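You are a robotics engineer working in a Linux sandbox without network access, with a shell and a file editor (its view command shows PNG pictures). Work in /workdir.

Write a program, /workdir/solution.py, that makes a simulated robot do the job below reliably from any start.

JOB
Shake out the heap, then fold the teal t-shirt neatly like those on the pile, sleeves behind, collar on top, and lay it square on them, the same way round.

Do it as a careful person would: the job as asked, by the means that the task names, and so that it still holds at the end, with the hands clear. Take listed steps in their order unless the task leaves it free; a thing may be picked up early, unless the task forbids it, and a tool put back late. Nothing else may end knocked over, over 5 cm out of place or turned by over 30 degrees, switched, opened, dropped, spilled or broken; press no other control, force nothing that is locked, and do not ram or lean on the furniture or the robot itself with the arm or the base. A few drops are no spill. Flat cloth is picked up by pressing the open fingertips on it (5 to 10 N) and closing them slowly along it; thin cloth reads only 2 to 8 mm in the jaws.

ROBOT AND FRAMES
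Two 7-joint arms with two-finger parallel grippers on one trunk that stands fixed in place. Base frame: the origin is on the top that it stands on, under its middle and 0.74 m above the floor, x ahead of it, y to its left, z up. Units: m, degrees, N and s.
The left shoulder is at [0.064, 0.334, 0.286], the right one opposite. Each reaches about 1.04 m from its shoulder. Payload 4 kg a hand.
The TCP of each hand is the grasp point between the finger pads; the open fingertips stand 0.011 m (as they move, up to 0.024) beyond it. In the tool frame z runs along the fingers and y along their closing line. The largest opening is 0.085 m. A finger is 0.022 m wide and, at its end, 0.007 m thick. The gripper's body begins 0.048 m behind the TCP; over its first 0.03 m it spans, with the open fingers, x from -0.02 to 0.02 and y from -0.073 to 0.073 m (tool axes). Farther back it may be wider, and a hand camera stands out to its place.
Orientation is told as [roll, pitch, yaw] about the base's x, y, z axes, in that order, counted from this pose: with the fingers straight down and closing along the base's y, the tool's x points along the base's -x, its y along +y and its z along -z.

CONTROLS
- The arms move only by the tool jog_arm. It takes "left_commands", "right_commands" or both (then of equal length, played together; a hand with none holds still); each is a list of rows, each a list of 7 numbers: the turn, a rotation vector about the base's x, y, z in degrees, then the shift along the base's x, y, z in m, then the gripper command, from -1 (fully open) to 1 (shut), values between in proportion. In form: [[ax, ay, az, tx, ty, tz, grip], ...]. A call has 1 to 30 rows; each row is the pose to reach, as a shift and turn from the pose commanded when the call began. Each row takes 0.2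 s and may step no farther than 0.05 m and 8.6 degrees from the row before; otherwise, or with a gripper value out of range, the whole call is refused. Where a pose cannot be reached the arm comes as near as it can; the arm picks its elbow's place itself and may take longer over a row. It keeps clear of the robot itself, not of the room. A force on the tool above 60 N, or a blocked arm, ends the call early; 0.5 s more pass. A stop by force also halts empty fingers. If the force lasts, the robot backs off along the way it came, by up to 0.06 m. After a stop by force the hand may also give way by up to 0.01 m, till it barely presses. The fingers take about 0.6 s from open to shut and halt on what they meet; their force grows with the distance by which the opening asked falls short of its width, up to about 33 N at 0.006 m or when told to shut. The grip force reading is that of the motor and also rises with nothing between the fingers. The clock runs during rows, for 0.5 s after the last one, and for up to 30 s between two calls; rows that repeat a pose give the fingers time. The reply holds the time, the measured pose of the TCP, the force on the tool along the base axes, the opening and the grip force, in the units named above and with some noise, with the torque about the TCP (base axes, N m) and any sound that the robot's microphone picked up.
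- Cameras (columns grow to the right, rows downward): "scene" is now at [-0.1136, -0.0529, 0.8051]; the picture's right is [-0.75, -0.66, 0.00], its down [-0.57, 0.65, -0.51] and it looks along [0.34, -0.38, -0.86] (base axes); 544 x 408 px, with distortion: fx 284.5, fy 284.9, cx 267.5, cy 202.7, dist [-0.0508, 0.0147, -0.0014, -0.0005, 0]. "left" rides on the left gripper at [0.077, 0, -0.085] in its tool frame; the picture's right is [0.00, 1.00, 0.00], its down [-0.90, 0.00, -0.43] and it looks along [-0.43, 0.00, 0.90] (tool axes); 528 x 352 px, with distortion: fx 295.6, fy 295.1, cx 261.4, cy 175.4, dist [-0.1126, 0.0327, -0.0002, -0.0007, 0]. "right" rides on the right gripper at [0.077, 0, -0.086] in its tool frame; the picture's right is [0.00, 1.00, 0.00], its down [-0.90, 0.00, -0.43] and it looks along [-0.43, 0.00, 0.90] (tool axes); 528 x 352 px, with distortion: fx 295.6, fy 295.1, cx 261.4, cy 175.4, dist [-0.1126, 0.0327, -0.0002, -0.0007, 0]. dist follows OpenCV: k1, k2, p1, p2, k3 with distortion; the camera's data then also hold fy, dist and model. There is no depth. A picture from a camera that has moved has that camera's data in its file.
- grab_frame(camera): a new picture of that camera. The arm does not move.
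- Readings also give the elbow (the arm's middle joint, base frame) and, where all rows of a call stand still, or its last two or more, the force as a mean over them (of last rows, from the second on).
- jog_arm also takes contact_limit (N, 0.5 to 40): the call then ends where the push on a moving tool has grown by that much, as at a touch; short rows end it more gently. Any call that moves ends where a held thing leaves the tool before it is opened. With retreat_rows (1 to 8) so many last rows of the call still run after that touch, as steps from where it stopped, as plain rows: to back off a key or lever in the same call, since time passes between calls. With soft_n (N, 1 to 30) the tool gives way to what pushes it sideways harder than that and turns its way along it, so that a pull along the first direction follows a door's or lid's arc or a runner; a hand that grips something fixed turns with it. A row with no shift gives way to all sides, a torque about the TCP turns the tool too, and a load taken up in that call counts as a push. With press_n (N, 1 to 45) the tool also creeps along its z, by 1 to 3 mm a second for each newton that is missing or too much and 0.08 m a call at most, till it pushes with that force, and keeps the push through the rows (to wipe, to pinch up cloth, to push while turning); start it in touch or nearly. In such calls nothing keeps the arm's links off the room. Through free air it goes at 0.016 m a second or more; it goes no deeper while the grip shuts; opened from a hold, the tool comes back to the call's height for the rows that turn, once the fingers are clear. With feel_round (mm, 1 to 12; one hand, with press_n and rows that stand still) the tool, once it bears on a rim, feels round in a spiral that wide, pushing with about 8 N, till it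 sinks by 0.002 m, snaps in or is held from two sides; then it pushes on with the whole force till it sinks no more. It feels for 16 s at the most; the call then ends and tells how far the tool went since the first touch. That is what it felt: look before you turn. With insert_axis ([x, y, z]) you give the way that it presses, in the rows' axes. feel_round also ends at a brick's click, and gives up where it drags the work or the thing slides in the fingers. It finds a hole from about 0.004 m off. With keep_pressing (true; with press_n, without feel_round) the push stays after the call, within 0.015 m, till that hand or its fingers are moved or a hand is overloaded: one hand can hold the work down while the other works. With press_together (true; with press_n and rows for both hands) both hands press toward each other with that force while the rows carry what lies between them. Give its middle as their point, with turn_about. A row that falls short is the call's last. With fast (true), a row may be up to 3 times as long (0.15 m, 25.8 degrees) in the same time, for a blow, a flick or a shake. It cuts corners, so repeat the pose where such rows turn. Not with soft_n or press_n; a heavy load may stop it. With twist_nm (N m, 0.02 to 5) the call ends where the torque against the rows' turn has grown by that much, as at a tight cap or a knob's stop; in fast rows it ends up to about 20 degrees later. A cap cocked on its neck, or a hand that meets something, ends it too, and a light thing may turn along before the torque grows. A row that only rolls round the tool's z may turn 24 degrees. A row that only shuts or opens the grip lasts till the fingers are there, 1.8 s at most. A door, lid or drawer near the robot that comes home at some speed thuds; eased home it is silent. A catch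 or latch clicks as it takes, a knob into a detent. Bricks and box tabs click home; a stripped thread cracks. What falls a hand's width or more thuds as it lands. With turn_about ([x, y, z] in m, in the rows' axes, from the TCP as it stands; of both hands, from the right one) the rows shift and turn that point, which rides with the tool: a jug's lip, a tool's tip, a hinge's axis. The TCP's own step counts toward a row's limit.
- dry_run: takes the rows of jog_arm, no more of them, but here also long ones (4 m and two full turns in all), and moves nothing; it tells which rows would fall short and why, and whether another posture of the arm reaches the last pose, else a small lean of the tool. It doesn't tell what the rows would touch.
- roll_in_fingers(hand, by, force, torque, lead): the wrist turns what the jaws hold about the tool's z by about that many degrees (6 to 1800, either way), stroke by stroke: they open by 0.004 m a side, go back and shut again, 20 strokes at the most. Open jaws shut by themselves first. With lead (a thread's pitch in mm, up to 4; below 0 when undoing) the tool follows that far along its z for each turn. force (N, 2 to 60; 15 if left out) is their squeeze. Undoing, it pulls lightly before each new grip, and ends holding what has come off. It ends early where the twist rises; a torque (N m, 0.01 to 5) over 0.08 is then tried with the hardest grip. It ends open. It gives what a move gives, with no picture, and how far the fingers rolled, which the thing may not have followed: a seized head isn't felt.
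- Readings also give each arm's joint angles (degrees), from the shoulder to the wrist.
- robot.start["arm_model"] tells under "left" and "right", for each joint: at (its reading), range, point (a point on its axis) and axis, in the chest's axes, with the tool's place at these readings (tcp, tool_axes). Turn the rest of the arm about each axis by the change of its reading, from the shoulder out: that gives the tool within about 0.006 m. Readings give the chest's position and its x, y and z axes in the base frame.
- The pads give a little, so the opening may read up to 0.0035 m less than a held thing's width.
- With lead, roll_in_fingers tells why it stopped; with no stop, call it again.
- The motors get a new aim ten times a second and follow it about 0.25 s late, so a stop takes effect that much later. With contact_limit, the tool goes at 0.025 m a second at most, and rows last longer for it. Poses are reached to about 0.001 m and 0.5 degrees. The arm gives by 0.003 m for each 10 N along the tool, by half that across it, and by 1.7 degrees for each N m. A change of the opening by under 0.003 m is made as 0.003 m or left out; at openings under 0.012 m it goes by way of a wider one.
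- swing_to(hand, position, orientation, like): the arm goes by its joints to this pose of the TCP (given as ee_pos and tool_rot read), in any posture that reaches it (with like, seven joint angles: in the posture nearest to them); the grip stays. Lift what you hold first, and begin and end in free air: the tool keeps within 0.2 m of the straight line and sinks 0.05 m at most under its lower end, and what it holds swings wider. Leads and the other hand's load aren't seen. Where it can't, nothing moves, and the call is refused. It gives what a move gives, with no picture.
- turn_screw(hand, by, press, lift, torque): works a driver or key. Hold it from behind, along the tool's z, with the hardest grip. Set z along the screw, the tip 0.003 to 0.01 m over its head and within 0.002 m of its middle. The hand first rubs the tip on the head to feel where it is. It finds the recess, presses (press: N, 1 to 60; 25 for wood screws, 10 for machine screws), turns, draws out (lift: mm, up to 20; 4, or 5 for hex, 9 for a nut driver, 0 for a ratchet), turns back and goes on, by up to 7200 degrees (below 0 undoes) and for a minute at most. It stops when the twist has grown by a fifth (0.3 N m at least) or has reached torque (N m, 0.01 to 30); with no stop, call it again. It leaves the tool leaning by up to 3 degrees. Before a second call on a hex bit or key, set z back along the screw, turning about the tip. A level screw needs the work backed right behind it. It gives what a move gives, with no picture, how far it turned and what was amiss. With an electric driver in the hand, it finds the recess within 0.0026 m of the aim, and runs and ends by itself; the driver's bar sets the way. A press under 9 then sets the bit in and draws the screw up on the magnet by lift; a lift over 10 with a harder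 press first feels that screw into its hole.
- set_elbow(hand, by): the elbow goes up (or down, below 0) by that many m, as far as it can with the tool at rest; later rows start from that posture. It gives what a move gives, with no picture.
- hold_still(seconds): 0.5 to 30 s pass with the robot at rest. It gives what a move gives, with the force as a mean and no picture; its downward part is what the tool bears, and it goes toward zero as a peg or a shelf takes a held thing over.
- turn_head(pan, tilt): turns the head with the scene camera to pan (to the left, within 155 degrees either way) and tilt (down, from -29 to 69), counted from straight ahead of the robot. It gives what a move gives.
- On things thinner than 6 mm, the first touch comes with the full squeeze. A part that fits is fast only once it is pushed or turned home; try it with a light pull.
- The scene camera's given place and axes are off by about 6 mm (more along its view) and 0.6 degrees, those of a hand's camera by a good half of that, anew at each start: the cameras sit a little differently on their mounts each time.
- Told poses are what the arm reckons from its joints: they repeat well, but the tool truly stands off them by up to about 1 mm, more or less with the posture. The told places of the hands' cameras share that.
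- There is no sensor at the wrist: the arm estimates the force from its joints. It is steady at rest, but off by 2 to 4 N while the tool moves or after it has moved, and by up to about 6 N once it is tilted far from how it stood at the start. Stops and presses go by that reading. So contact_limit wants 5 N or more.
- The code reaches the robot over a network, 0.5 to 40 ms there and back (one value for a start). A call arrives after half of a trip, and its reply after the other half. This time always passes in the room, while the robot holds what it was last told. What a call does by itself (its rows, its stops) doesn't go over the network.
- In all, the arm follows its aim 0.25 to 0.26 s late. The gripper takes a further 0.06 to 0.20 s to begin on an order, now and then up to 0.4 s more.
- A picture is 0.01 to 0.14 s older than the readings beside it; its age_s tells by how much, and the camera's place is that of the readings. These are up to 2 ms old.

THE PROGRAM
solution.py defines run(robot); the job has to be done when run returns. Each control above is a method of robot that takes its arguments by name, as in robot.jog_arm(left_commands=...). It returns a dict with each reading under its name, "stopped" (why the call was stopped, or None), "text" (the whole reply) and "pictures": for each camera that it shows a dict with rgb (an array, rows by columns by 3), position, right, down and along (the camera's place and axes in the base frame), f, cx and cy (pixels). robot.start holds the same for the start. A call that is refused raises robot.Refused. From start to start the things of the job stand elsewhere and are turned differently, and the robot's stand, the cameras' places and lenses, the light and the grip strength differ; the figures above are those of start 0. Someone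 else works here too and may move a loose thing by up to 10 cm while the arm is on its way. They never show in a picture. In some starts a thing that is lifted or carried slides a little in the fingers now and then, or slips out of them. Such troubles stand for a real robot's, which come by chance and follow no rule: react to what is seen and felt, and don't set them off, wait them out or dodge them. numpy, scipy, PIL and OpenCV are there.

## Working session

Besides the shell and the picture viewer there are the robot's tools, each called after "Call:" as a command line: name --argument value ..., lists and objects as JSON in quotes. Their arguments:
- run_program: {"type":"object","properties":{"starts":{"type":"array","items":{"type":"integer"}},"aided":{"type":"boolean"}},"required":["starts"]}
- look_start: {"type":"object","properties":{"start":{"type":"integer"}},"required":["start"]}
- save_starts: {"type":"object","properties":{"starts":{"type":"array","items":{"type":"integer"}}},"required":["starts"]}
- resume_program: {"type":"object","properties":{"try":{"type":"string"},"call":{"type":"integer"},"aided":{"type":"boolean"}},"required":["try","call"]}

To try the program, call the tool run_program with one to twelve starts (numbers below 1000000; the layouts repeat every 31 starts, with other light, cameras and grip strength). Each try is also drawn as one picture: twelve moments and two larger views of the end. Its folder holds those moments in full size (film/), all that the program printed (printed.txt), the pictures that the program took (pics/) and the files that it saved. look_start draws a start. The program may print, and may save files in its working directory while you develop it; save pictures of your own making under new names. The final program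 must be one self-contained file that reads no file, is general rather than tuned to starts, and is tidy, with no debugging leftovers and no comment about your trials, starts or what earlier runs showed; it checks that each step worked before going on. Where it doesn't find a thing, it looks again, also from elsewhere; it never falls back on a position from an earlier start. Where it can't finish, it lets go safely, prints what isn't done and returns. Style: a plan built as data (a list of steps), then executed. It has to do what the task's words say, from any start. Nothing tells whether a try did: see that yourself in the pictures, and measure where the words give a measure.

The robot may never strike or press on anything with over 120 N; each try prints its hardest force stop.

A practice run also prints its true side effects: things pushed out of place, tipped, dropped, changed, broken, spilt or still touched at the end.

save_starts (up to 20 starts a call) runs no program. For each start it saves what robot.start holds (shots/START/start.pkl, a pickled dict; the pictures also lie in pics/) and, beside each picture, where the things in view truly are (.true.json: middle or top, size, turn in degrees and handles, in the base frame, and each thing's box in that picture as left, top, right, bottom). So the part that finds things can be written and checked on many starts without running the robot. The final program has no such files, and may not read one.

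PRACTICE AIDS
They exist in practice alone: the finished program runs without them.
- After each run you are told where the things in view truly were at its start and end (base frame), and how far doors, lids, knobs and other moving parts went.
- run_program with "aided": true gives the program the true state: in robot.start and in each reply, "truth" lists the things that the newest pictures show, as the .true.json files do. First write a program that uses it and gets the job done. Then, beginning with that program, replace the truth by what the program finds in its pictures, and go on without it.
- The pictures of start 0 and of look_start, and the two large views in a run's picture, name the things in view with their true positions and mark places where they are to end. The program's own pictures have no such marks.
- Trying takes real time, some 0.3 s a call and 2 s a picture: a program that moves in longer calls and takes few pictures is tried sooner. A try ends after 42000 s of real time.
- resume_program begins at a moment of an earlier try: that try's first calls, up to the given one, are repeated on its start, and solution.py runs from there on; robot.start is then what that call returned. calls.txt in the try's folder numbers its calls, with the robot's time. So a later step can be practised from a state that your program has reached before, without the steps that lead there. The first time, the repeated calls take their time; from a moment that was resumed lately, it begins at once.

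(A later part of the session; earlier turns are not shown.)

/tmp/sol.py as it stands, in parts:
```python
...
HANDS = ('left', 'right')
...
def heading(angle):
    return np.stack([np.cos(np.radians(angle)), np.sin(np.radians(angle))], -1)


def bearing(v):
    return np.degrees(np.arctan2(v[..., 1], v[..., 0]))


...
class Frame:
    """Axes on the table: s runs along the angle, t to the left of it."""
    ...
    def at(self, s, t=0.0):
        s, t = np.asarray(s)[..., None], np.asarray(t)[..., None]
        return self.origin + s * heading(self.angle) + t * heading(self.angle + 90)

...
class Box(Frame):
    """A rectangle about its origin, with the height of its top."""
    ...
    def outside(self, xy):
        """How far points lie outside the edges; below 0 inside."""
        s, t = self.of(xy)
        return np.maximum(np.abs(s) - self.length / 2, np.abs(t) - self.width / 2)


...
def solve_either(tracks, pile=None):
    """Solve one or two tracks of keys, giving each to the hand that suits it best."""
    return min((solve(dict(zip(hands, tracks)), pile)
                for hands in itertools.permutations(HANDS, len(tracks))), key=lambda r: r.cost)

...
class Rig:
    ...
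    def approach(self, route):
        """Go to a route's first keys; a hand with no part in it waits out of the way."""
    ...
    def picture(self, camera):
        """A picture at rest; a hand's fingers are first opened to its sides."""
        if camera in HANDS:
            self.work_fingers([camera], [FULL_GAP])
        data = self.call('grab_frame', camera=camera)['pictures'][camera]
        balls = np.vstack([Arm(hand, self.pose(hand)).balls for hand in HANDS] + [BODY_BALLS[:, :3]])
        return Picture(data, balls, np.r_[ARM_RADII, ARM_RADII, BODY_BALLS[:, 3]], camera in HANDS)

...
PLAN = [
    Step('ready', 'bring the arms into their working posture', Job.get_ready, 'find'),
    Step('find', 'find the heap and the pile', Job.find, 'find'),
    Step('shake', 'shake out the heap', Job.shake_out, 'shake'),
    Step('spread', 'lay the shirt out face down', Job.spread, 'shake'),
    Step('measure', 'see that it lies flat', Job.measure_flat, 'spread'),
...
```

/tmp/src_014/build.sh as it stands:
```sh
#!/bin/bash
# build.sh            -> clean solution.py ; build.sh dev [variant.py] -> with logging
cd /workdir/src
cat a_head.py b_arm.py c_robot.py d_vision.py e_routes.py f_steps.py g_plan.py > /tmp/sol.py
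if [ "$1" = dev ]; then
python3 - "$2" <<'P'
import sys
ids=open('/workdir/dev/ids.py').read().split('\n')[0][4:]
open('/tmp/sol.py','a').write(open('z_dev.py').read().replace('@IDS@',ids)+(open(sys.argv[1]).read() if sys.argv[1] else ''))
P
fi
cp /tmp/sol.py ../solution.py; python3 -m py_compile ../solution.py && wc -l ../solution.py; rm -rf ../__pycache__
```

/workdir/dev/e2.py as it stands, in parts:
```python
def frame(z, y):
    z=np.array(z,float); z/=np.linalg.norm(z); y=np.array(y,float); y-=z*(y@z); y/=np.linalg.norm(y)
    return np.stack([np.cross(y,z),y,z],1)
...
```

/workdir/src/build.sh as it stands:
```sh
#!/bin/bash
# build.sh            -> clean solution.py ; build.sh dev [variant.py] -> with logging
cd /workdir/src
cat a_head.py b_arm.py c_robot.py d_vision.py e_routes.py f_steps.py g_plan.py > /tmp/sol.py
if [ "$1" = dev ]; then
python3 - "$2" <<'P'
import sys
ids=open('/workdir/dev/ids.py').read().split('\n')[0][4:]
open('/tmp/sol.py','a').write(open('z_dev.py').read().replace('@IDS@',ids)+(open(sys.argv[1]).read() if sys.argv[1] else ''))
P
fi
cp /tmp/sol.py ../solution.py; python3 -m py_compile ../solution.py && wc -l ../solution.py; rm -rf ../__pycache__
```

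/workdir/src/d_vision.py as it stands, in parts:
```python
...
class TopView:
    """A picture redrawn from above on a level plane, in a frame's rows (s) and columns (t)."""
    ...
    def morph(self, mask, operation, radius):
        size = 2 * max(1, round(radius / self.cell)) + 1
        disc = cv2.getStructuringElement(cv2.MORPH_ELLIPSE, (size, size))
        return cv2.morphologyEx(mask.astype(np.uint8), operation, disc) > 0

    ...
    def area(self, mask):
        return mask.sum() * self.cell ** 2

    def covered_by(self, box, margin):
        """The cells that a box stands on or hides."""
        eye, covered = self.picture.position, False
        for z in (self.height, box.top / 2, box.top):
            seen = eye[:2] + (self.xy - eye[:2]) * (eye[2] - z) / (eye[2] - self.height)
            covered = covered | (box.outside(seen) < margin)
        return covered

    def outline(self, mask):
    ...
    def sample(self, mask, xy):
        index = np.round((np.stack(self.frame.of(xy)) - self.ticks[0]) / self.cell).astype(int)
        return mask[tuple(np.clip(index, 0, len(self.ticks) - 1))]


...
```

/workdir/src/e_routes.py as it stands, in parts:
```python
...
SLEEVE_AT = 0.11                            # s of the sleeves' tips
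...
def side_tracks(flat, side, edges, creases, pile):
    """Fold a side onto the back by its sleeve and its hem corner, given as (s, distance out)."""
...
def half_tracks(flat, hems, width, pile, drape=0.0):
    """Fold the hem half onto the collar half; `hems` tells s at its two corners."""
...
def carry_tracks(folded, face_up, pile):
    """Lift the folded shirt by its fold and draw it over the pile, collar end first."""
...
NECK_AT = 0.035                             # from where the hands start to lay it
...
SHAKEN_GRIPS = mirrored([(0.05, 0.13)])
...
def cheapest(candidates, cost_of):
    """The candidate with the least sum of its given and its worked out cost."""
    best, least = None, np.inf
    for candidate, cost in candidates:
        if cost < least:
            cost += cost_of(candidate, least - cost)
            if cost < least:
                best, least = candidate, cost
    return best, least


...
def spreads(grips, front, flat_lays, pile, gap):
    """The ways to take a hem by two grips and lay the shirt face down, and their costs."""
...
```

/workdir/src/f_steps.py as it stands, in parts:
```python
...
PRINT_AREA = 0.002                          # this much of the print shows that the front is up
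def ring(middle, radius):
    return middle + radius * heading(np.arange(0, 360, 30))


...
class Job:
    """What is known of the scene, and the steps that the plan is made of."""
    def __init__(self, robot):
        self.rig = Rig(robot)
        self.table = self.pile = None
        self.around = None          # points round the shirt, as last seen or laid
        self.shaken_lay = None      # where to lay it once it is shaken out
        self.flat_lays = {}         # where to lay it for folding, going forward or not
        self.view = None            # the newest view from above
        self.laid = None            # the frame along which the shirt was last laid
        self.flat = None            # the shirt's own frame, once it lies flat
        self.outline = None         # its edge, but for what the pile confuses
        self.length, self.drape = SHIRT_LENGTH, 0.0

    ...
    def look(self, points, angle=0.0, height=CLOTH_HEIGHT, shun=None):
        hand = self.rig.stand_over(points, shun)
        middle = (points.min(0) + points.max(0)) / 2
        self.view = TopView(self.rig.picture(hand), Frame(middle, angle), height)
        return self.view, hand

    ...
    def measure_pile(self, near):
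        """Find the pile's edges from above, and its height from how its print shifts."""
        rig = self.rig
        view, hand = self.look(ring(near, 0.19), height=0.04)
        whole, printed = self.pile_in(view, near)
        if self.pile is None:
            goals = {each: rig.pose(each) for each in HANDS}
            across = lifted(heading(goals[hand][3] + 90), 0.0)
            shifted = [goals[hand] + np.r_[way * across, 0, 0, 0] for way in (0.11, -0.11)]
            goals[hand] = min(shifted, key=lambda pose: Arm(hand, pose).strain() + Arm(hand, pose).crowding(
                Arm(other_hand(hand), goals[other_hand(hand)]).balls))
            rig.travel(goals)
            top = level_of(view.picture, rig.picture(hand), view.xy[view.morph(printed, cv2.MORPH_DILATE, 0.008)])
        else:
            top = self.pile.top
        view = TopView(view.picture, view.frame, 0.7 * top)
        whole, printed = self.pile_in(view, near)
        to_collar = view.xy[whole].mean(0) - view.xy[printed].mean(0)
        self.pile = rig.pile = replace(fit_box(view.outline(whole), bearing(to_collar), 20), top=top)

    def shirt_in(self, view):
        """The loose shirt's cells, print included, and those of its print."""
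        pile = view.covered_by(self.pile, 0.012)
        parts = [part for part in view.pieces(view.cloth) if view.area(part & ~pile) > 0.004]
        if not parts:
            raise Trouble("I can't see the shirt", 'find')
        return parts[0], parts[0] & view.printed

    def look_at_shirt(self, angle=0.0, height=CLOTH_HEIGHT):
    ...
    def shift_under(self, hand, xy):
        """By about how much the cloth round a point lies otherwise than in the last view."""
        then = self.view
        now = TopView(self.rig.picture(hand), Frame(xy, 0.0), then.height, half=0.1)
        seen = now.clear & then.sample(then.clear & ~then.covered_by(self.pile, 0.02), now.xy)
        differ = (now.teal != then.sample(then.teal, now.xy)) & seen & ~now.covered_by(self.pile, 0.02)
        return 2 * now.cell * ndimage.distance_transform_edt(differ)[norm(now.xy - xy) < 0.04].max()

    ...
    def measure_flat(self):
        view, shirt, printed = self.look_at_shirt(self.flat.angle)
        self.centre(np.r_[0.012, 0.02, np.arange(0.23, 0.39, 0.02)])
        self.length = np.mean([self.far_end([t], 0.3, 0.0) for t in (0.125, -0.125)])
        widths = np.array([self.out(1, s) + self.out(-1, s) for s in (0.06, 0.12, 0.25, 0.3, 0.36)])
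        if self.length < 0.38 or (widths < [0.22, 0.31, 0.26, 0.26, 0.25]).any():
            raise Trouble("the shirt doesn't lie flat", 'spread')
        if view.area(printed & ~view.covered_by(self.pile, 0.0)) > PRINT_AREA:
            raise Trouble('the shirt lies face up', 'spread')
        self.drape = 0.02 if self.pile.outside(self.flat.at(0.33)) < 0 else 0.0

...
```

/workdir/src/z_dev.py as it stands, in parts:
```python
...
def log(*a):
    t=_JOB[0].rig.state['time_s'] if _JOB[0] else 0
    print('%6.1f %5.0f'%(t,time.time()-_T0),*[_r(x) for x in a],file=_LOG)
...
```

View /workdir/pics/v.png

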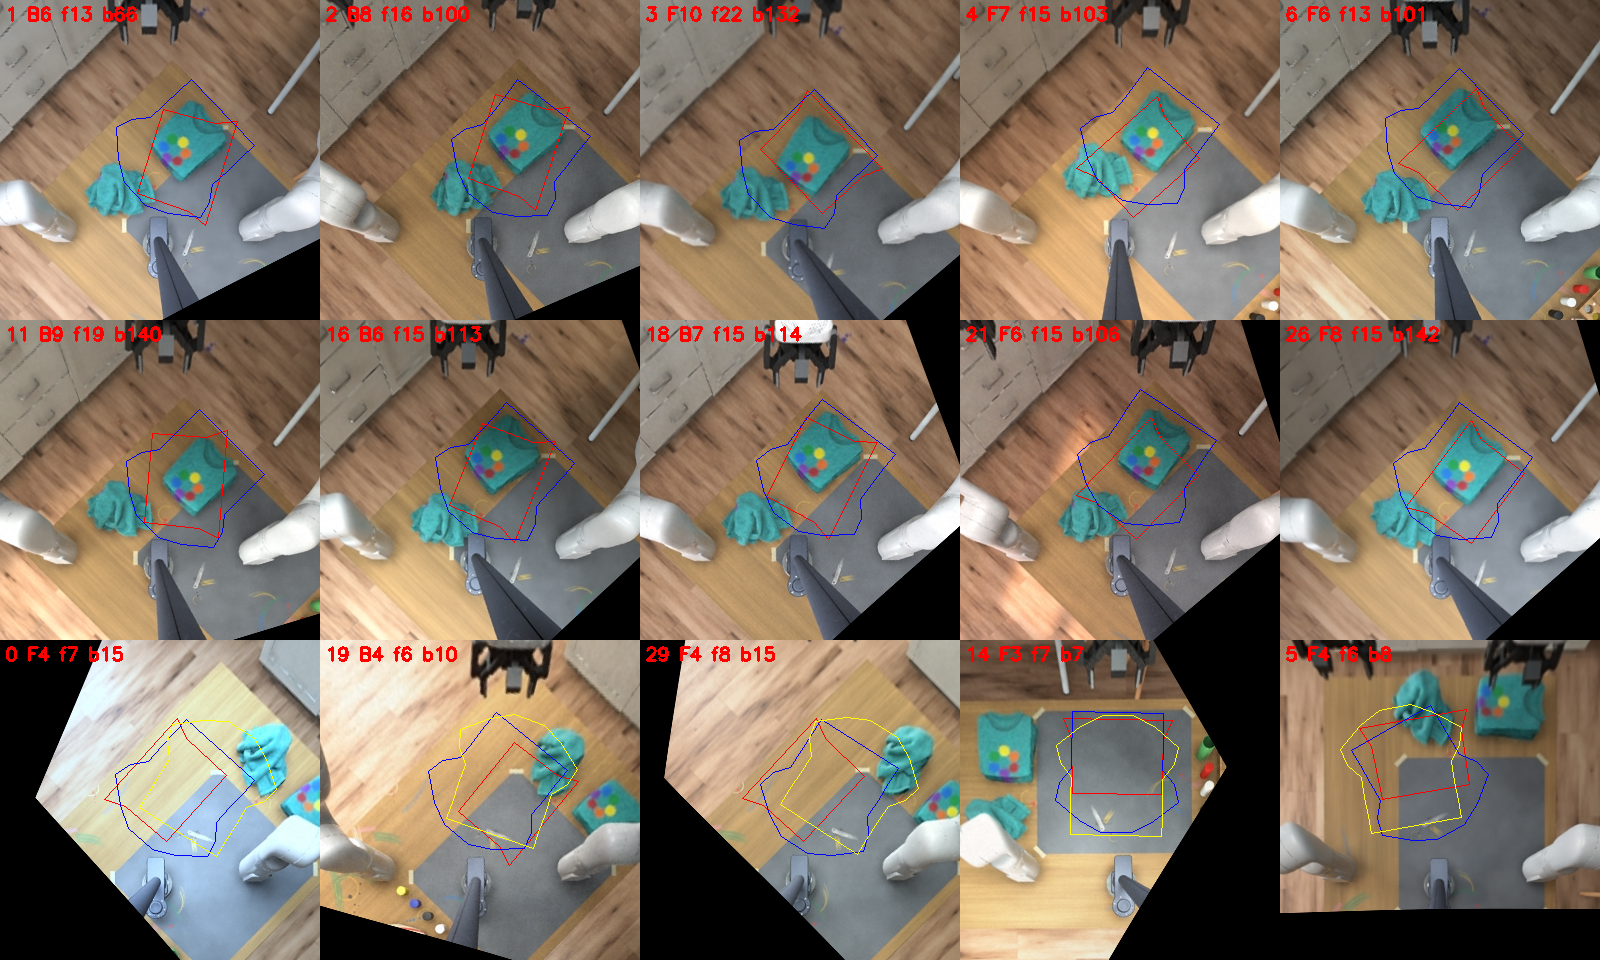

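```bash
cd /workdir/src && python3 - <<'P'
s=open('e_routes.py').read()
s=s.replace('''    best, least = None, np.inf
    for candidate, cost in candidates:
        if cost < least:''','''    best, least = None, np.inf
    for candidate, cost in candidates:
        if cost + 2.5 < least:''')
open('e_routes.py','w').write(s)
s=open('d_vision.py').read()
s=s.replace('''    def covered_by(self, box, margin):
        """The cells that a box stands on or hides."""
        eye, covered = self.picture.position, False
        for z in (self.height, box.top / 2, box.top):
            seen = eye[:2] + (self.xy - eye[:2]) * (eye[2] - z) / (eye[2] - self.height)
            covered = covered | (box.outside(seen) < margin)
        return covered
''','''    def places_at(self, height):
        """Where the rays through the cells meet another level."""
        eye = self.picture.position
        return eye[:2] + (self.xy - eye[:2]) * (eye[2] - height) / (eye[2] - self.height)

    def covered_by(self, box, margin):
        """The cells that a box stands on or hides."""
        return np.any([box.outside(self.places_at(z)) < margin
                       for z in (self.height, box.top / 2, box.top)], 0)

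    def printed_anew(self, earlier):
        """The print, but for what an earlier view shows of it in the same place and colour."""
        places = self.places_at(earlier.height)
        same = earlier.sample(earlier.printed, places)
        for now, then in ((self.green_over_red, earlier.green_over_red),
                          (self.green_over_blue, earlier.green_over_blue)):
            same &= np.abs(now - earlier.sample(then, places)) < 0.4
        same = self.morph(self.morph(same, cv2.MORPH_OPEN, 0.006), cv2.MORPH_DILATE, 0.01)
        return self.morph(self.printed & ~same, cv2.MORPH_OPEN, 0.006)
''')
open('d_vision.py','w').write(s)
s=open('f_steps.py').read()
s=s.replace("        return parts[0], parts[0] & view.printed\n","        return parts[0], parts[0] & view.printed_anew(self.pile_view)\n")
s=s.replace("bearing(to_collar), 20), top=top)\n","bearing(to_collar), 20), top=top)\n        self.pile_view = TopView(view.picture, self.pile, top, half=0.16)\n")
s=s.replace("self.table = self.pile = None","self.table = self.pile = self.pile_view = None")
s=s.replace("if view.area(printed & ~view.covered_by(self.pile, 0.0)) > PRINT_AREA:","if view.area(printed) > PRINT_AREA:")
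open('f_steps.py','w').write(s)
P
cat > v3.py <<'P'
def _nopinch(job,route,firm=True):
    t=job.rig.state['time_s']; job.rig.approach(route); log('   approach took',job.rig.state['time_s']-t,[job.rig.state[h+'_joint angles'] for h in HANDS])
def _sal(job,lay,route,count):
    _nopinch(job,route)
    for hand,keys in route.keys.items(): job.shift_under(hand,keys[1].point[:2])
    L=job.shaken_lay
    for front in heading(L.frame.angle+np.array([0,180])):
        job.look(ring(L.frame.at(0.15),0.22))
        c,lay,route,count=spreads(L.frame.at(*SHAKEN_GRIPS.T),front,job.flat_lays,job.pile,0.045)
        _nopinch(job,route)
    flat=Frame(lay.frame.at(NECK_AT),lay.frame.angle); pile=job.pile
    for tr in [side_tracks(flat,side,[(SLEEVE_AT,0.21),(0.39,0.155)],[pile.width/2]*2,pile) for side in (1,-1)]+[half_tracks(flat,(0.41,0.41),pile.width,pile),carry_tracks(Box(flat.at(0.11),flat.angle+180,0.22,0.18),False,pile)]:
        job.look(ring(flat.at(0.21),0.24))
        _nopinch(job,solve_either(tr,pile))
Job.shake_and_lay=_sal
del PLAN[3:]
P
./build.sh dev v3.py
```

```text
1474 ../solution.py
```

Call:
run_program --starts '[32,34,35,42,47,49,36,39,58,31,60,45]' --aided true

```text
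start 32: the program ran to its end; ended at 159 s after 56 calls; force stops 0; side effects: none; picture: runs/015_start32/film.png
truly, at the start (base frame, m): teal t-shirt middle [0.184, 0.133, 0.031], its own corners (two of the hem, then the upper outer ends) [[0.118, 0.176, 0.001], [0.181, 0.139, 0.002], [0.162, 0.022, 0.001], [0.188, 0.226, 0.001]], the middle of its top edge [0.236, 0.062, 0.005], 20% lying open; folded teal t-shirt middle [0.359, -0.109, 0.031], turned -137.0 degrees; folded teal t-shirt middle [0.35, -0.116, 0.01], turned -140.0 degrees
truly, at the end (base frame, m): teal t-shirt middle [0.184, 0.133, 0.031], its own corners (two of the hem, then the upper outer ends) [[0.118, 0.176, 0.001], [0.181, 0.139, 0.002], [0.162, 0.022, 0.001], [0.188, 0.226, 0.001]], the middle of its top edge [0.236, 0.062, 0.005], 20% lying open; folded teal t-shirt middle [0.359, -0.109, 0.031], turned -137.0 degrees; folded teal t-shirt middle [0.35, -0.116, 0.01], turned -140.0 degrees

start 34: the program ran to its end; ended at 153 s after 56 calls; force stops 0; side effects: none; picture: runs/015_start34/film.png
truly, at the start (base frame, m): teal t-shirt middle [0.18, 0.149, 0.031], its own corners (two of the hem, then the upper outer ends) [[0.12, 0.198, 0.001], [0.178, 0.155, 0.002], [0.147, 0.041, 0.001], [0.194, 0.241, 0.001]], the middle of its top edge [0.225, 0.073, 0.005], 20% lying open; folded teal t-shirt middle [0.32, -0.06, 0.031], turned -126.0 degrees; folded teal t-shirt middle [0.32, -0.063, 0.01], turned -129.0 degrees
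truly, at the end (base frame, m): teal t-shirt middle [0.18, 0.149, 0.031], its own corners (two of the hem, then the upper outer ends) [[0.12, 0.198, 0.001], [0.178, 0.155, 0.002], [0.147, 0.041, 0.001], [0.194, 0.241, 0.001]], the middle of its top edge [0.225, 0.073, 0.005], 20% lying open; folded teal t-shirt middle [0.32, -0.06, 0.031], turned -126.0 degrees; folded teal t-shirt middle [0.32, -0.063, 0.01], turned -129.0 degrees

start 35: the program ran to its end; ended at 154 s after 56 calls; force stops 0; side effects: none; picture: runs/015_start35/film.png
truly, at the start (base frame, m): teal t-shirt middle [0.252, 0.08, 0.031], its own corners (two of the hem, then the upper outer ends) [[0.186, 0.121, 0.001], [0.249, 0.086, 0.002], [0.232, -0.031, 0.001], [0.254, 0.173, 0.001]], the middle of its top edge [0.306, 0.011, 0.005], 21% lying open; folded teal t-shirt middle [0.4, -0.13, 0.031], turned -128.0 degrees; folded teal t-shirt middle [0.399, -0.134, 0.01], turned -131.0 degrees
truly, at the end (base frame, m): teal t-shirt middle [0.252, 0.08, 0.031], its own corners (two of the hem, then the upper outer ends) [[0.186, 0.121, 0.001], [0.249, 0.086, 0.002], [0.232, -0.031, 0.001], [0.254, 0.173, 0.001]], the middle of its top edge [0.306, 0.011, 0.005], 21% lying open; folded teal t-shirt middle [0.4, -0.13, 0.031], turned -128.0 degrees; folded teal t-shirt middle [0.399, -0.134, 0.01], turned -131.0 degrees

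start 42: the program ran to its end; ended at 148 s after 56 calls; force stops 0; side effects: none; picture: runs/015_start42/film.png
truly, at the start (base frame, m): teal t-shirt middle [0.201, 0.138, 0.031], its own corners (two of the hem, then the upper outer ends) [[0.15, 0.197, 0.001], [0.2, 0.144, 0.002], [0.147, 0.038, 0.001], [0.232, 0.225, 0.001]], the middle of its top edge [0.23, 0.055, 0.005], 20% lying open; folded teal t-shirt middle [0.323, -0.145, 0.031], turned -135.0 degrees; folded teal t-shirt middle [0.315, -0.15, 0.01], turned -137.0 degrees
truly, at the end (base frame, m): teal t-shirt middle [0.201, 0.138, 0.031], its own corners (two of the hem, then the upper outer ends) [[0.15, 0.197, 0.001], [0.2, 0.144, 0.002], [0.147, 0.038, 0.001], [0.232, 0.225, 0.001]], the middle of its top edge [0.23, 0.055, 0.005], 20% lying open; folded teal t-shirt middle [0.323, -0.145, 0.031], turned -135.0 degrees; folded teal t-shirt middle [0.315, -0.15, 0.01], turned -137.0 degrees

start 47: the program ran to its end; ended at 154 s after 57 calls; force stops 0; side effects: none; picture: runs/015_start47/film.png
truly, at the start (base frame, m): teal t-shirt middle [0.142, 0.108, 0.031], its own corners (two of the hem, then the upper outer ends) [[0.086, 0.162, 0.001], [0.141, 0.114, 0.002], [0.099, 0.003, 0.001], [0.164, 0.198, 0.001]], the middle of its top edge [0.179, 0.028, 0.005], 20% lying open; folded teal t-shirt middle [0.372, -0.097, 0.031], turned -142.0 degrees; folded teal t-shirt middle [0.36, -0.106, 0.01], turned -145.0 degrees
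truly, at the end (base frame, m): teal t-shirt middle [0.142, 0.108, 0.031], its own corners (two of the hem, then the upper outer ends) [[0.086, 0.162, 0.001], [0.141, 0.114, 0.002], [0.099, 0.003, 0.001], [0.164, 0.198, 0.001]], the middle of its top edge [0.179, 0.028, 0.005], 20% lying open; folded teal t-shirt middle [0.372, -0.097, 0.031], turned -142.0 degrees; folded teal t-shirt middle [0.36, -0.106, 0.01], turned -145.0 degrees

start 49: the program ran to its end; ended at 165 s after 58 calls; force stops 0; side effects: none; picture: runs/015_start49/film.png
truly, at the start (base frame, m): teal t-shirt middle [0.152, 0.143, 0.031], its own corners (two of the hem, then the upper outer ends) [[0.082, 0.178, 0.001], [0.149, 0.148, 0.002], [0.141, 0.03, 0.001], [0.146, 0.235, 0.001]], the middle of its top edge [0.21, 0.077, 0.005], 21% lying open; folded teal t-shirt middle [0.385, -0.098, 0.031], turned -137.0 degrees; folded teal t-shirt middle [0.377, -0.104, 0.01], turned -139.0 degrees
truly, at the end (base frame, m): teal t-shirt middle [0.152, 0.143, 0.031], its own corners (two of the hem, then the upper outer ends) [[0.082, 0.178, 0.001], [0.149, 0.148, 0.002], [0.141, 0.03, 0.001], [0.146, 0.235, 0.001]], the middle of its top edge [0.21, 0.077, 0.005], 21% lying open; folded teal t-shirt middle [0.385, -0.098, 0.031], turned -137.0 degrees; folded teal t-shirt middle [0.377, -0.104, 0.01], turned -139.0 degrees

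start 36: the program ran to its end; ended at 153 s after 57 calls; force stops 0; side effects: none; picture: runs/015_start36/film.png
truly, at the start (base frame, m): teal t-shirt middle [0.587, 0.054, 0.031], its own corners (two of the hem, then the upper outer ends) [[0.573, 0.13, 0.001], [0.589, 0.059, 0.002], [0.491, -0.006, 0.001], [0.657, 0.114, 0.001]], the middle of its top edge [0.571, -0.033, 0.005], 21% lying open; folded teal t-shirt middle [0.596, -0.239, 0.031], turned 180.0 degrees; folded teal t-shirt middle [0.586, -0.238, 0.01], turned 177.0 degrees
truly, at the end (base frame, m): teal t-shirt middle [0.587, 0.054, 0.031], its own corners (two of the hem, then the upper outer ends) [[0.573, 0.13, 0.001], [0.589, 0.059, 0.002], [0.491, -0.006, 0.001], [0.657, 0.114, 0.001]], the middle of its top edge [0.571, -0.033, 0.005], 21% lying open; folded teal t-shirt middle [0.586, -0.238, 0.01], turned 177.0 degrees; folded teal t-shirt middle [0.596, -0.239, 0.031], turned 180.0 degrees

start 39: the program ran to its end; ended at 156 s after 57 calls; force stops 0; side effects: none; picture: runs/015_start39/film.png
truly, at the start (base frame, m): teal t-shirt middle [0.497, 0.089, 0.031], its own corners (two of the hem, then the upper outer ends) [[0.483, 0.166, 0.001], [0.499, 0.095, 0.002], [0.401, 0.029, 0.001], [0.567, 0.15, 0.001]], the middle of its top edge [0.481, 0.002, 0.005], 20% lying open; folded teal t-shirt middle [0.472, -0.235, 0.031], turned 179.0 degrees; folded teal t-shirt middle [0.462, -0.233, 0.01], turned 176.0 degrees
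truly, at the end (base frame, m): teal t-shirt middle [0.497, 0.089, 0.031], its own corners (two of the hem, then the upper outer ends) [[0.483, 0.166, 0.001], [0.499, 0.095, 0.002], [0.401, 0.029, 0.001], [0.567, 0.15, 0.001]], the middle of its top edge [0.481, 0.002, 0.005], 20% lying open; folded teal t-shirt middle [0.472, -0.235, 0.031], turned 179.0 degrees; folded teal t-shirt middle [0.462, -0.233, 0.01], turned 176.0 degrees

start 58: the program ran to its end; ended at 158 s after 56 calls; force stops 0; side effects: none; picture: runs/015_start58/film.png
truly, at the start (base frame, m): teal t-shirt middle [0.618, 0.065, 0.031], its own corners (two of the hem, then the upper outer ends) [[0.608, 0.142, 0.001], [0.62, 0.07, 0.002], [0.519, 0.01, 0.001], [0.692, 0.122, 0.001]], the middle of its top edge [0.597, -0.021, 0.005], 20% lying open; folded teal t-shirt middle [0.538, -0.21, 0.031], turned -172.0 degrees; folded teal t-shirt middle [0.535, -0.212, 0.01], turned -175.0 degrees
truly, at the end (base frame, m): teal t-shirt middle [0.618, 0.065, 0.031], its own corners (two of the hem, then the upper outer ends) [[0.608, 0.142, 0.001], [0.62, 0.07, 0.002], [0.519, 0.01, 0.001], [0.692, 0.122, 0.001]], the middle of its top edge [0.597, -0.021, 0.005], 20% lying open; folded teal t-shirt middle [0.538, -0.21, 0.031], turned -172.0 degrees; folded teal t-shirt middle [0.535, -0.212, 0.01], turned -175.0 degrees

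start 31: the program ran to its end; ended at 156 s after 56 calls; force stops 0; side effects: none; picture: runs/015_start31/film.png
truly, at the start (base frame, m): teal t-shirt middle [0.439, -0.367, 0.031], its own corners (two of the hem, then the upper outer ends) [[0.467, -0.294, 0.001], [0.444, -0.363, 0.002], [0.326, -0.368, 0.001], [0.531, -0.352, 0.001]], the middle of its top edge [0.38, -0.432, 0.005], 21% lying open; folded teal t-shirt middle [0.241, -0.564, 0.031], turned 128.0 degrees; folded teal t-shirt middle [0.233, -0.552, 0.01], turned 125.0 degrees
truly, at the end (base frame, m): teal t-shirt middle [0.439, -0.367, 0.031], its own corners (two of the hem, then the upper outer ends) [[0.467, -0.294, 0.001], [0.444, -0.363, 0.002], [0.326, -0.368, 0.001], [0.531, -0.352, 0.001]], the middle of its top edge [0.38, -0.432, 0.005], 21% lying open

start 60: the program ran to its end; ended at 150 s after 55 calls; force stops 0; side effects: none; picture: runs/015_start60/film.png
truly, at the start (base frame, m): teal t-shirt middle [0.423, -0.352, 0.031], its own corners (two of the hem, then the upper outer ends) [[0.486, -0.305, 0.001], [0.429, -0.351, 0.002], [0.327, -0.293, 0.001], [0.509, -0.387, 0.001]], the middle of its top edge [0.339, -0.376, 0.005], 21% lying open; folded teal t-shirt middle [0.217, -0.526, 0.031], turned 137.0 degrees; folded teal t-shirt middle [0.212, -0.52, 0.01], turned 134.0 degrees
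truly, at the end (base frame, m): teal t-shirt middle [0.423, -0.352, 0.031], its own corners (two of the hem, then the upper outer ends) [[0.486, -0.305, 0.001], [0.429, -0.351, 0.002], [0.327, -0.293, 0.001], [0.509, -0.387, 0.001]], the middle of its top edge [0.339, -0.376, 0.005], 21% lying open

start 45: the program ran to its end; ended at 150 s after 55 calls; force stops 0; side effects: none; picture: runs/015_start45/film.png
truly, at the start (base frame, m): teal t-shirt middle [0.206, 0.43, 0.031], its own corners (two of the hem, then the upper outer ends) [[0.128, 0.426, 0.001], [0.201, 0.433, 0.002], [0.253, 0.327, 0.001], [0.154, 0.507, 0.001]], the middle of its top edge [0.29, 0.403, 0.005], 20% lying open; folded teal t-shirt middle [0.476, 0.386, 0.031], turned -91.0 degrees; folded teal t-shirt middle [0.474, 0.376, 0.01], turned -93.0 degrees; green rinsing cup middle [0.45, -0.285, 0.03], turned -90.0 degrees; red class paint pot middle [0.38, -0.292, 0.022], turned -90.0 degrees; white class paint pot middle [0.32, -0.292, 0.022], turned -90.0 degrees; black class paint pot middle [0.26, -0.292, 0.022], turned -90.0 degrees; blue class paint pot middle [0.2, -0.292, 0.022], turned -90.0 degrees
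truly, at the end (base frame, m): teal t-shirt middle [0.206, 0.43, 0.031], its own corners (two of the hem, then the upper outer ends) [[0.128, 0.426, 0.001], [0.201, 0.433, 0.002], [0.253, 0.327, 0.001], [0.154, 0.507, 0.001]], the middle of its top edge [0.29, 0.403, 0.005], 20% lying open; green rinsing cup middle [0.45, -0.285, 0.03], turned -90.0 degrees; red class paint pot middle [0.38, -0.292, 0.022], turned -90.0 degrees; white class paint pot middle [0.32, -0.292, 0.022], turned -90.0 degrees; class tray middle [0.445, -0.462, 0.01], turned -90.0 degrees; black class paint pot middle [0.26, -0.292, 0.022], turned -90.0 degrees; blue class paint pot middle [0.2, -0.292, 0.022], turned -90.0 degrees; yellow class paint pot middle [0.14, -0.292, 0.022], turned -90.0 degrees; folded teal t-shirt middle [0.476, 0.386, 0.031], turned -91.0 degrees; folded teal t-shirt middle [0.474, 0.376, 0.01], turned -93.0 degrees
```

```bash
cd /workdir/runs && for s in 32 34 35 42 47 49 36 39 58 31 60 45; do echo "== $s"; grep -E "REFUSED|STOP|NOTE|TROUBLE|swing_to|shift|Error|elbow" 015_start$s/log.txt | cut -c1-330; done; cut -c1-200 015_start32/log.txt
```

```text
== 32
  55.0    83    shift left 0.011
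  55.8    84    shift right 0.004
== 34
  44.3    66    shift left 0.009
  45.1    67    shift right 0.004
  86.1   103    swing_to right 0.048 [109.0, 32.9, 20.3, 98.7, 13.7, 69.2, -132.9]
== 35
  52.5    81    shift left 0.006
  53.2    82    shift right 0.008
== 42
  45.4    57    shift left 0.011
  46.1    59    shift right 0.004
== 47
  55.6    75    shift left 0.02
  56.5    77    shift right 0.013
== 49
  54.9    80    shift left 0.012
  55.6    81    shift right 0.004
 150.2   162    REFUSED swing_to left [0.269, -0.08, 0.455] the robot refused a move (it found no way there; nothing moved)
== 36
  54.8    94    shift left 0.009
  55.5    95    shift right 0.004
== 39
  58.5   120    shift left 0.011
  59.2   121    shift right 0.008
== 58
  60.4   123    shift left 0.009
  61.2   125    shift right 0.004
== 31
  57.9   110    shift left 0.006
  58.6   112    shift right 0.011
== 60
  57.0    93    shift left 0.008
  57.8    95    shift right 0.011
== 45
  57.5    92    shift left 0.011
  58.3    93    shift right 0.011
   0.0     0 STEP ready
  15.4    12 STEP find
  15.4    13    truth own [[0.118, 0.176, 0.001], [0.181, 0.139, 0.002], [0.162, 0.022, 0.001], [0.188, 0.226, 0.001]] neck [0.236, 0.062, 0.005] top 0.109 open 0.2
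  23.7    27    fingers l w0.0851 g0 z0.395 F[2.5, 1.8, -1.1] r w0.0851 g0 z0.270 F[-0.4, 2.3, 0.8]
  23.7    27    truth own [[0.118, 0.176, 0.001], [0.181, 0.139, 0.002], [0.162, 0.022, 0.001], [0.188, 0.226, 0.001]] neck [0.236, 0.062, 0.005] top 0.109 open 0.2
  23.7    27    look v01_find.png left eye [0.288, 0.01, 0.502]
  26.7    30    fingers l w0.0851 g0 z0.396 F[2.0, 1.4, 1.1] r w0.0851 g0 z0.270 F[-0.3, 2.3, 0.8]
  26.7    31    truth own [[0.118, 0.176, 0.001], [0.181, 0.139, 0.002], [0.162, 0.022, 0.001], [0.188, 0.226, 0.001]] neck [0.236, 0.062, 0.005] top 0.109 open 0.2
  26.7    31    look v02_find.png left eye [0.35, -0.11, 0.502]
  29.1    33    fingers l w0.0851 g0 z0.395 F[-0.3, 1.4, 0.3] r w0.0851 g0 z0.270 F[-0.2, 2.3, 0.8]
  29.1    33    truth own [[0.118, 0.176, 0.001], [0.181, 0.139, 0.002], [0.162, 0.022, 0.001], [0.188, 0.226, 0.001]] neck [0.236, 0.062, 0.005] top 0.109 open 0.2
  29.1    34    pile [0.355, -0.112] -47.43 0.224 0.188 0.038
  29.1    60    lays {True: ([0.152, 0.109], -47.43, True, 13.12), False: ([0.383, 0.212], -97.43, False, 75.801), 'shaken': ([0.265, 0.104], -67.43, True, 6.695)}
  29.1    60 STEP shake
  39.6    68    fingers l w0.0851 g0 z0.275 F[1.8, 2.1, -1.4] r w0.0851 g0 z0.270 F[-0.3, 2.4, 0.7]
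  39.6    69    truth own [[0.118, 0.176, 0.001], [0.181, 0.139, 0.002], [0.162, 0.022, 0.001], [0.188, 0.226, 0.001]] neck [0.236, 0.062, 0.005] top 0.109 open 0.2
  39.6    69    look v03_shake.png left eye [0.181, 0.123, 0.382]
  39.6    70    route 9.9 l at [0.182, 0.226] yaw 25 lean 30/30 r at [0.162, 0.023] yaw 85 lean 0/22
  54.3    81    approach took 14.7 [[17.9, 2.4, 1.4, 138.0, -14.8, 54.3, -30.7], [72.6, 18.2, -1.8, 112.9, 1.1, 49.1, 9.4]]
  55.0    82    fingers l w0.0851 g0 z0.170 F[0.2, 0.9, -0.1] r w0.0851 g0 z0.170 F[-0.3, 0.5, 1.6]
  55.0    83    shift left 0.011
  55.8    84    fingers l w0.0851 g0 z0.170 F[0.2, 1.0, -0.1] r w0.0851 g0 z0.170 F[-0.3, 0.5, 1.8]
  55.8    84    shift right 0.004
  59.0    87    fingers l w0.0851 g0 z0.170 F[0.3, 0.9, 0.0] r w0.0851 g0 z0.455 F[-0.4, 2.1, 0.2]
  59.0    87    truth own [[0.118, 0.176, 0.001], [0.181, 0.139, 0.002], [0.162, 0.022, 0.001], [0.188, 0.226, 0.001]] neck [0.236, 0.062, 0.005] top 0.109 open 0.2
  59.0    87    look v04_shake.png right eye [0.322, -0.035, 0.56]
  59.0    87    route 1.0 l at [0.404, 0.108] yaw 23 lean 0/11 r at [0.164, 0.008] yaw 23 lean 0/11
  65.5    93    approach took 6.5 [[32.6, 22.7, 0.0, 105.6, 0.0, 51.5, -55.4], [70.8, 16.6, -2.2, 115.2, 0.7, 48.3, -50.7]]
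  72.6    98    fingers l w0.0851 g0 z0.270 F[1.4, 0.8, -0.7] r w0.0851 g0 z0.455 F[-0.4, -0.2, 0.3]
  72.6    99    truth own [[0.118, 0.176, 0.001], [0.181, 0.139, 0.002], [0.162, 0.022, 0.001], [0.188, 0.226, 0.001]] neck [0.236, 0.062, 0.005] top 0.109 open 0.2
  72.6    99    look v05_shake.png right eye [0.322, -0.034, 0.561]
  72.6    99    route 3.6 l at [0.164, 0.008] yaw 13 lean 6/11 r at [0.404, 0.108] yaw -177 lean 0/11
  90.7   113    approach took 18.1 [[79.2, 14.8, 2.2, 118.2, 7.4, 47.3, -94.7], [50.2, 40.1, -3.0, 74.2, 2.5, 65.8, 128.8]]
 101.8   122    fingers l w0.0851 g0 z0.455 F[-0.2, -0.3, 0.2] r w0.0851 g0 z0.270 F[-0.1, 1.6, 0.4]
 101.8   123    truth own [[0.118, 0.176, 0.001], [0.181, 0.139, 0.002], [0.162, 0.022, 0.001], [0.188, 0.226, 0.001]] neck [0.236, 0.062, 0.005] top 0.109 open 0.2
 101.8   123    look v06_shake.png left eye [0.318, -0.072, 0.562]
 101.8   123    route 0.0 l at [0.392, 0.133] yaw -49 lean 0/30 r at [0.541, -0.111] yaw -39 lean 0/30
 110.9   130    approach took 9.1 [[31.3, 20.2, 0.7, 109.7, 0.0, 50.1, 18.2], [24.7, 36.5, 0.4, 80.9, 0.0, 62.8, -63.6]]
 117.8   135    fingers l w0.0851 g0 z0.456 F[0.1, -0.2, -1.1] r w0.0851 g0 z0.270 F[-0.6, 0.6, -1.2]
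 117.8   136    truth own [[0.118, 0.176, 0.001], [0.181, 0.139, 0.002], [0.162, 0.022, 0.001], [0.188, 0.226, 0.001]] neck [0.236, 0.062, 0.005] top 0.109 open 0.2
 117.8   136    look v07_shake.png left eye [0.317, -0.072, 0.562]
 117.8   136    route 0.2 l at [0.108, -0.129] yaw 314 lean 0/30 r at [0.338, -0.298] yaw 304 lean 0/30
 124.6   141    approach took 6.8 [[82.4, 28.6, -2.2, 95.4, 1.3, 56.1, -38.9], [9.8, 7.9, 3.9, 127.4, -0.9, 44.7, -60.8]]
 132.8   148    fingers l w0.0851 g0 z0.270 F[0.9, 0.0, -1.6] r w0.0851 g0 z0.455 F[0.7, -1.1, -0.5]
 132.8   149    truth own [[0.118, 0.176, 0.001], [0.181, 0.139, 0.002], [0.162, 0.022, 0.001], [0.188, 0.226, 0.001]] neck [0.236, 0.062, 0.005] top 0.109 open 0.2
 132.8   149    look v08_shake.png right eye [0.318, -0.071, 0.56]
 132.8   149    route 9.3 l at [0.501, -0.164] yaw 403 lean 12/30 r at [0.395, -0.262] yaw 403 lean 12/14
 144.1   158    approach took 11.3 [[41.5, 57.1, -3.7, 37.6, -8.9, 86.5, -85.6], [1.2, 7.8, -4.2, 124.6, -10.4, 38.6, 45.1]]
 150.4   163    fingers l w0.0851 g0 z0.455 F[0.5, -0.7, 0.7] r w0.0851 g0 z0.270 F[-1.2, 2.1, -1.2]
 150.4   163    truth own [[0.118, 0.176, 0.001], [0.181, 0.139, 0.002], [0.162, 0.022, 0.001], [0.188, 0.226, 0.001]] neck [0.236, 0.062, 0.005] top 0.109 open 0.2
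 150.4   163    look v09_shake.png left eye [0.319, -0.073, 0.562]
 150.4   163    route 0.0 r at [0.321, -0.075] yaw 403 lean 0/40
 158.8   170    approach took 8.4 [[-26.9, 11.9, 3.8, 100.1, -0.6, 67.8, 0.9], [42.4, 15.1, -2.0, 110.4, 0.6, 54.5, -2.2]]
 158.8   170 END
```

```bash
cd /workdir/src && cat > v4.py <<'P'
_S=[dict(side_gap=0.045,side_inset=0.017),dict(side_gap=0.045,side_inset=0.005),dict(side_gap=0.03,side_inset=0.008),dict(side_gap=0.03,side_inset=0.002),dict(side_gap=0.036,side_inset=0.005,side_lean=45)]
_P=[dict(hem_gap=0.045,hem_inset=0.018),dict(hem_gap=0.045,hem_inset=0.005),dict(hem_gap=0.032,hem_inset=0.004)]
_V={5:(1,1,30,.10,20,0,0),8:(2,2,0,.13,20,1,0),13:(3,1,0,.10,0,0,30),17:(4,2,30,.13,0,1,30),27:(0,0,30,.10,20,1,0),0:(2,1,30,.10,20,0,0),29:(1,2,0,.10,20,0,30),14:(4,1,0,.13,20,0,0),
    1:(1,1,30,.10,20,0,0),3:(2,0,0,.10,20,1,0),16:(3,1,0,.13,20,0,30),11:(4,2,30,.10,0,1,30)}
def variant(s):
    v=_V.get(s,_V[5]); d=dict(_S[v[0]],**_P[v[1]],lay_lean=v[2],half_rise=v[3],half_lean=v[4],carry_two=bool(v[5]),carry_tilt=v[6])
    for k,x in d.items(): setattr(Tune,k,x)
    log('variant',s,d)
P
./build.sh dev v4.py; OMP_NUM_THREADS=1 OPENBLAS_NUM_THREADS=1 python3 t_mock.py 5 8 13 17 27 0 29 14 1 3 16 11 2 4 6 18 21 26 2>&1 | cut -c1-175
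```

```text
1466 ../solution.py
5 t 253.4 routes 3.6 7.2 0.0 0.1 12.2 0.7
8 t 269.7 routes 0.4 5.7 0.0 0.0 12.2 16.2
13 t 266.3 routes 0.6 4.5 0.3 0.2 11.4 0.7
17 t 262.6 routes 1.4 7.1 0.3 0.6 11.0 19.1
27 t 270.9 routes 1.8 6.3 0.1 0.2 12.4 19.0
0 t 253.5 routes 9.5 3.7 0.0 0.0 10.0 2.0 
      MOCK strain l,r,crowd ([0.0, 4.3, 0.0], 24, 30, 'stack', 'span 0.39 bend 94 twist -3 rad 0.22 body 0.059 own 0.027 low 0.343')
29 t 253.1 routes 1.8 2.1 0.4 3.8 12.5 13.4 
      MOCK strain l,r,crowd ([0.0, 19.6, 0.0], 8, 21, 'stack', 'span 0.38 bend 93 twist 8 rad 0.19 body 0.058 own 0.015 low 0.345')
14 t 258.8 routes 3.4 2.8 2.0 2.8 10.7 3.7 
      MOCK strain l,r,crowd ([1.2, 5.3, 0.0], 3, 4, 'half', 'span 0.28 bend 5 twist -154 rad 0.27 body 0.053 own 0.173 low 0.062') 
      MOCK strain l,r,crowd ([1.2, 5.3, 0.0], 0, 4, 'half', 'span 0.28 bend 5 twist -154 rad 0.27 body 0.053 own 0.173 low 0.062')
1 t 243.1 routes 10.3 9.4 0.2 0.4 10.3 0.0
3 t 249.9 routes 9.2 5.7 0.4 2.3 10.2 20.5
16 t 244.7 routes 12.4 2.6 0.1 0.2 12.9 0.0 
      MOCK strain l,r,crowd ([0.3, 5.8, 0.6], 2, 4, 'shake', 'span 0.32 bend 19 twist -120 rad 0.31 body 0.010 own 0.206 low 0.096') 
      MOCK strain l,r,crowd ([0.0, 4.7, 0.4], 21, 26, 'half', 'span 0.42 bend 49 twist -40 rad 0.41 body 0.010 own 0.263 low 0.101')
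11 t 252.5 routes 10.2 10.8 1.2 2.9 18.2 20.7
2 t 256.7 routes 3.4 15.1 0.6 40.0 11.7 0.0 
      MOCK strain l,r,crowd ([10.5, 0.0, 3.5], 0, 1, 'right side', 'span 0.50 bend 44 twist 59 rad 0.48 body 0.008 own 0.400 low 0.194') 
      MOCK strain l,r,crowd ([10.5, 0.0, 3.5], 0, 1, 'right side', 'span 0.50 bend 44 twist 59 rad 0.48 body 0.008 own 0.400 low 0.194') 
      MOCK strain l,r,crowd ([17.9, 0.0, 0.0], 3, 4, 'right side', 'span 0.50 bend 30 twist 57 rad 0.50 body 0.004 own 0.417 low 0.057') 
      MOCK strain l,r,crowd ([17.9, 0.0, 0.0], 0, 4, 'right side', 'span 0.50 bend 30 twist 57 rad 0.50 body 0.004 own 0.417 low 0.057')
4 t 250.1 routes 2.6 10.9 0.4 1.0 12.3 0.0
6 t 253.9 routes 10.5 5.5 0.6 0.1 10.6 0.0
18 t 254.9 routes 10.8 6.7 0.6 0.4 13.0 0.0
21 t 238.1 routes 6.3 9.0 0.4 1.9 10.6 0.0
26 t 255.4 routes 13.1 7.1 0.1 0.4 15.3 0.0
```

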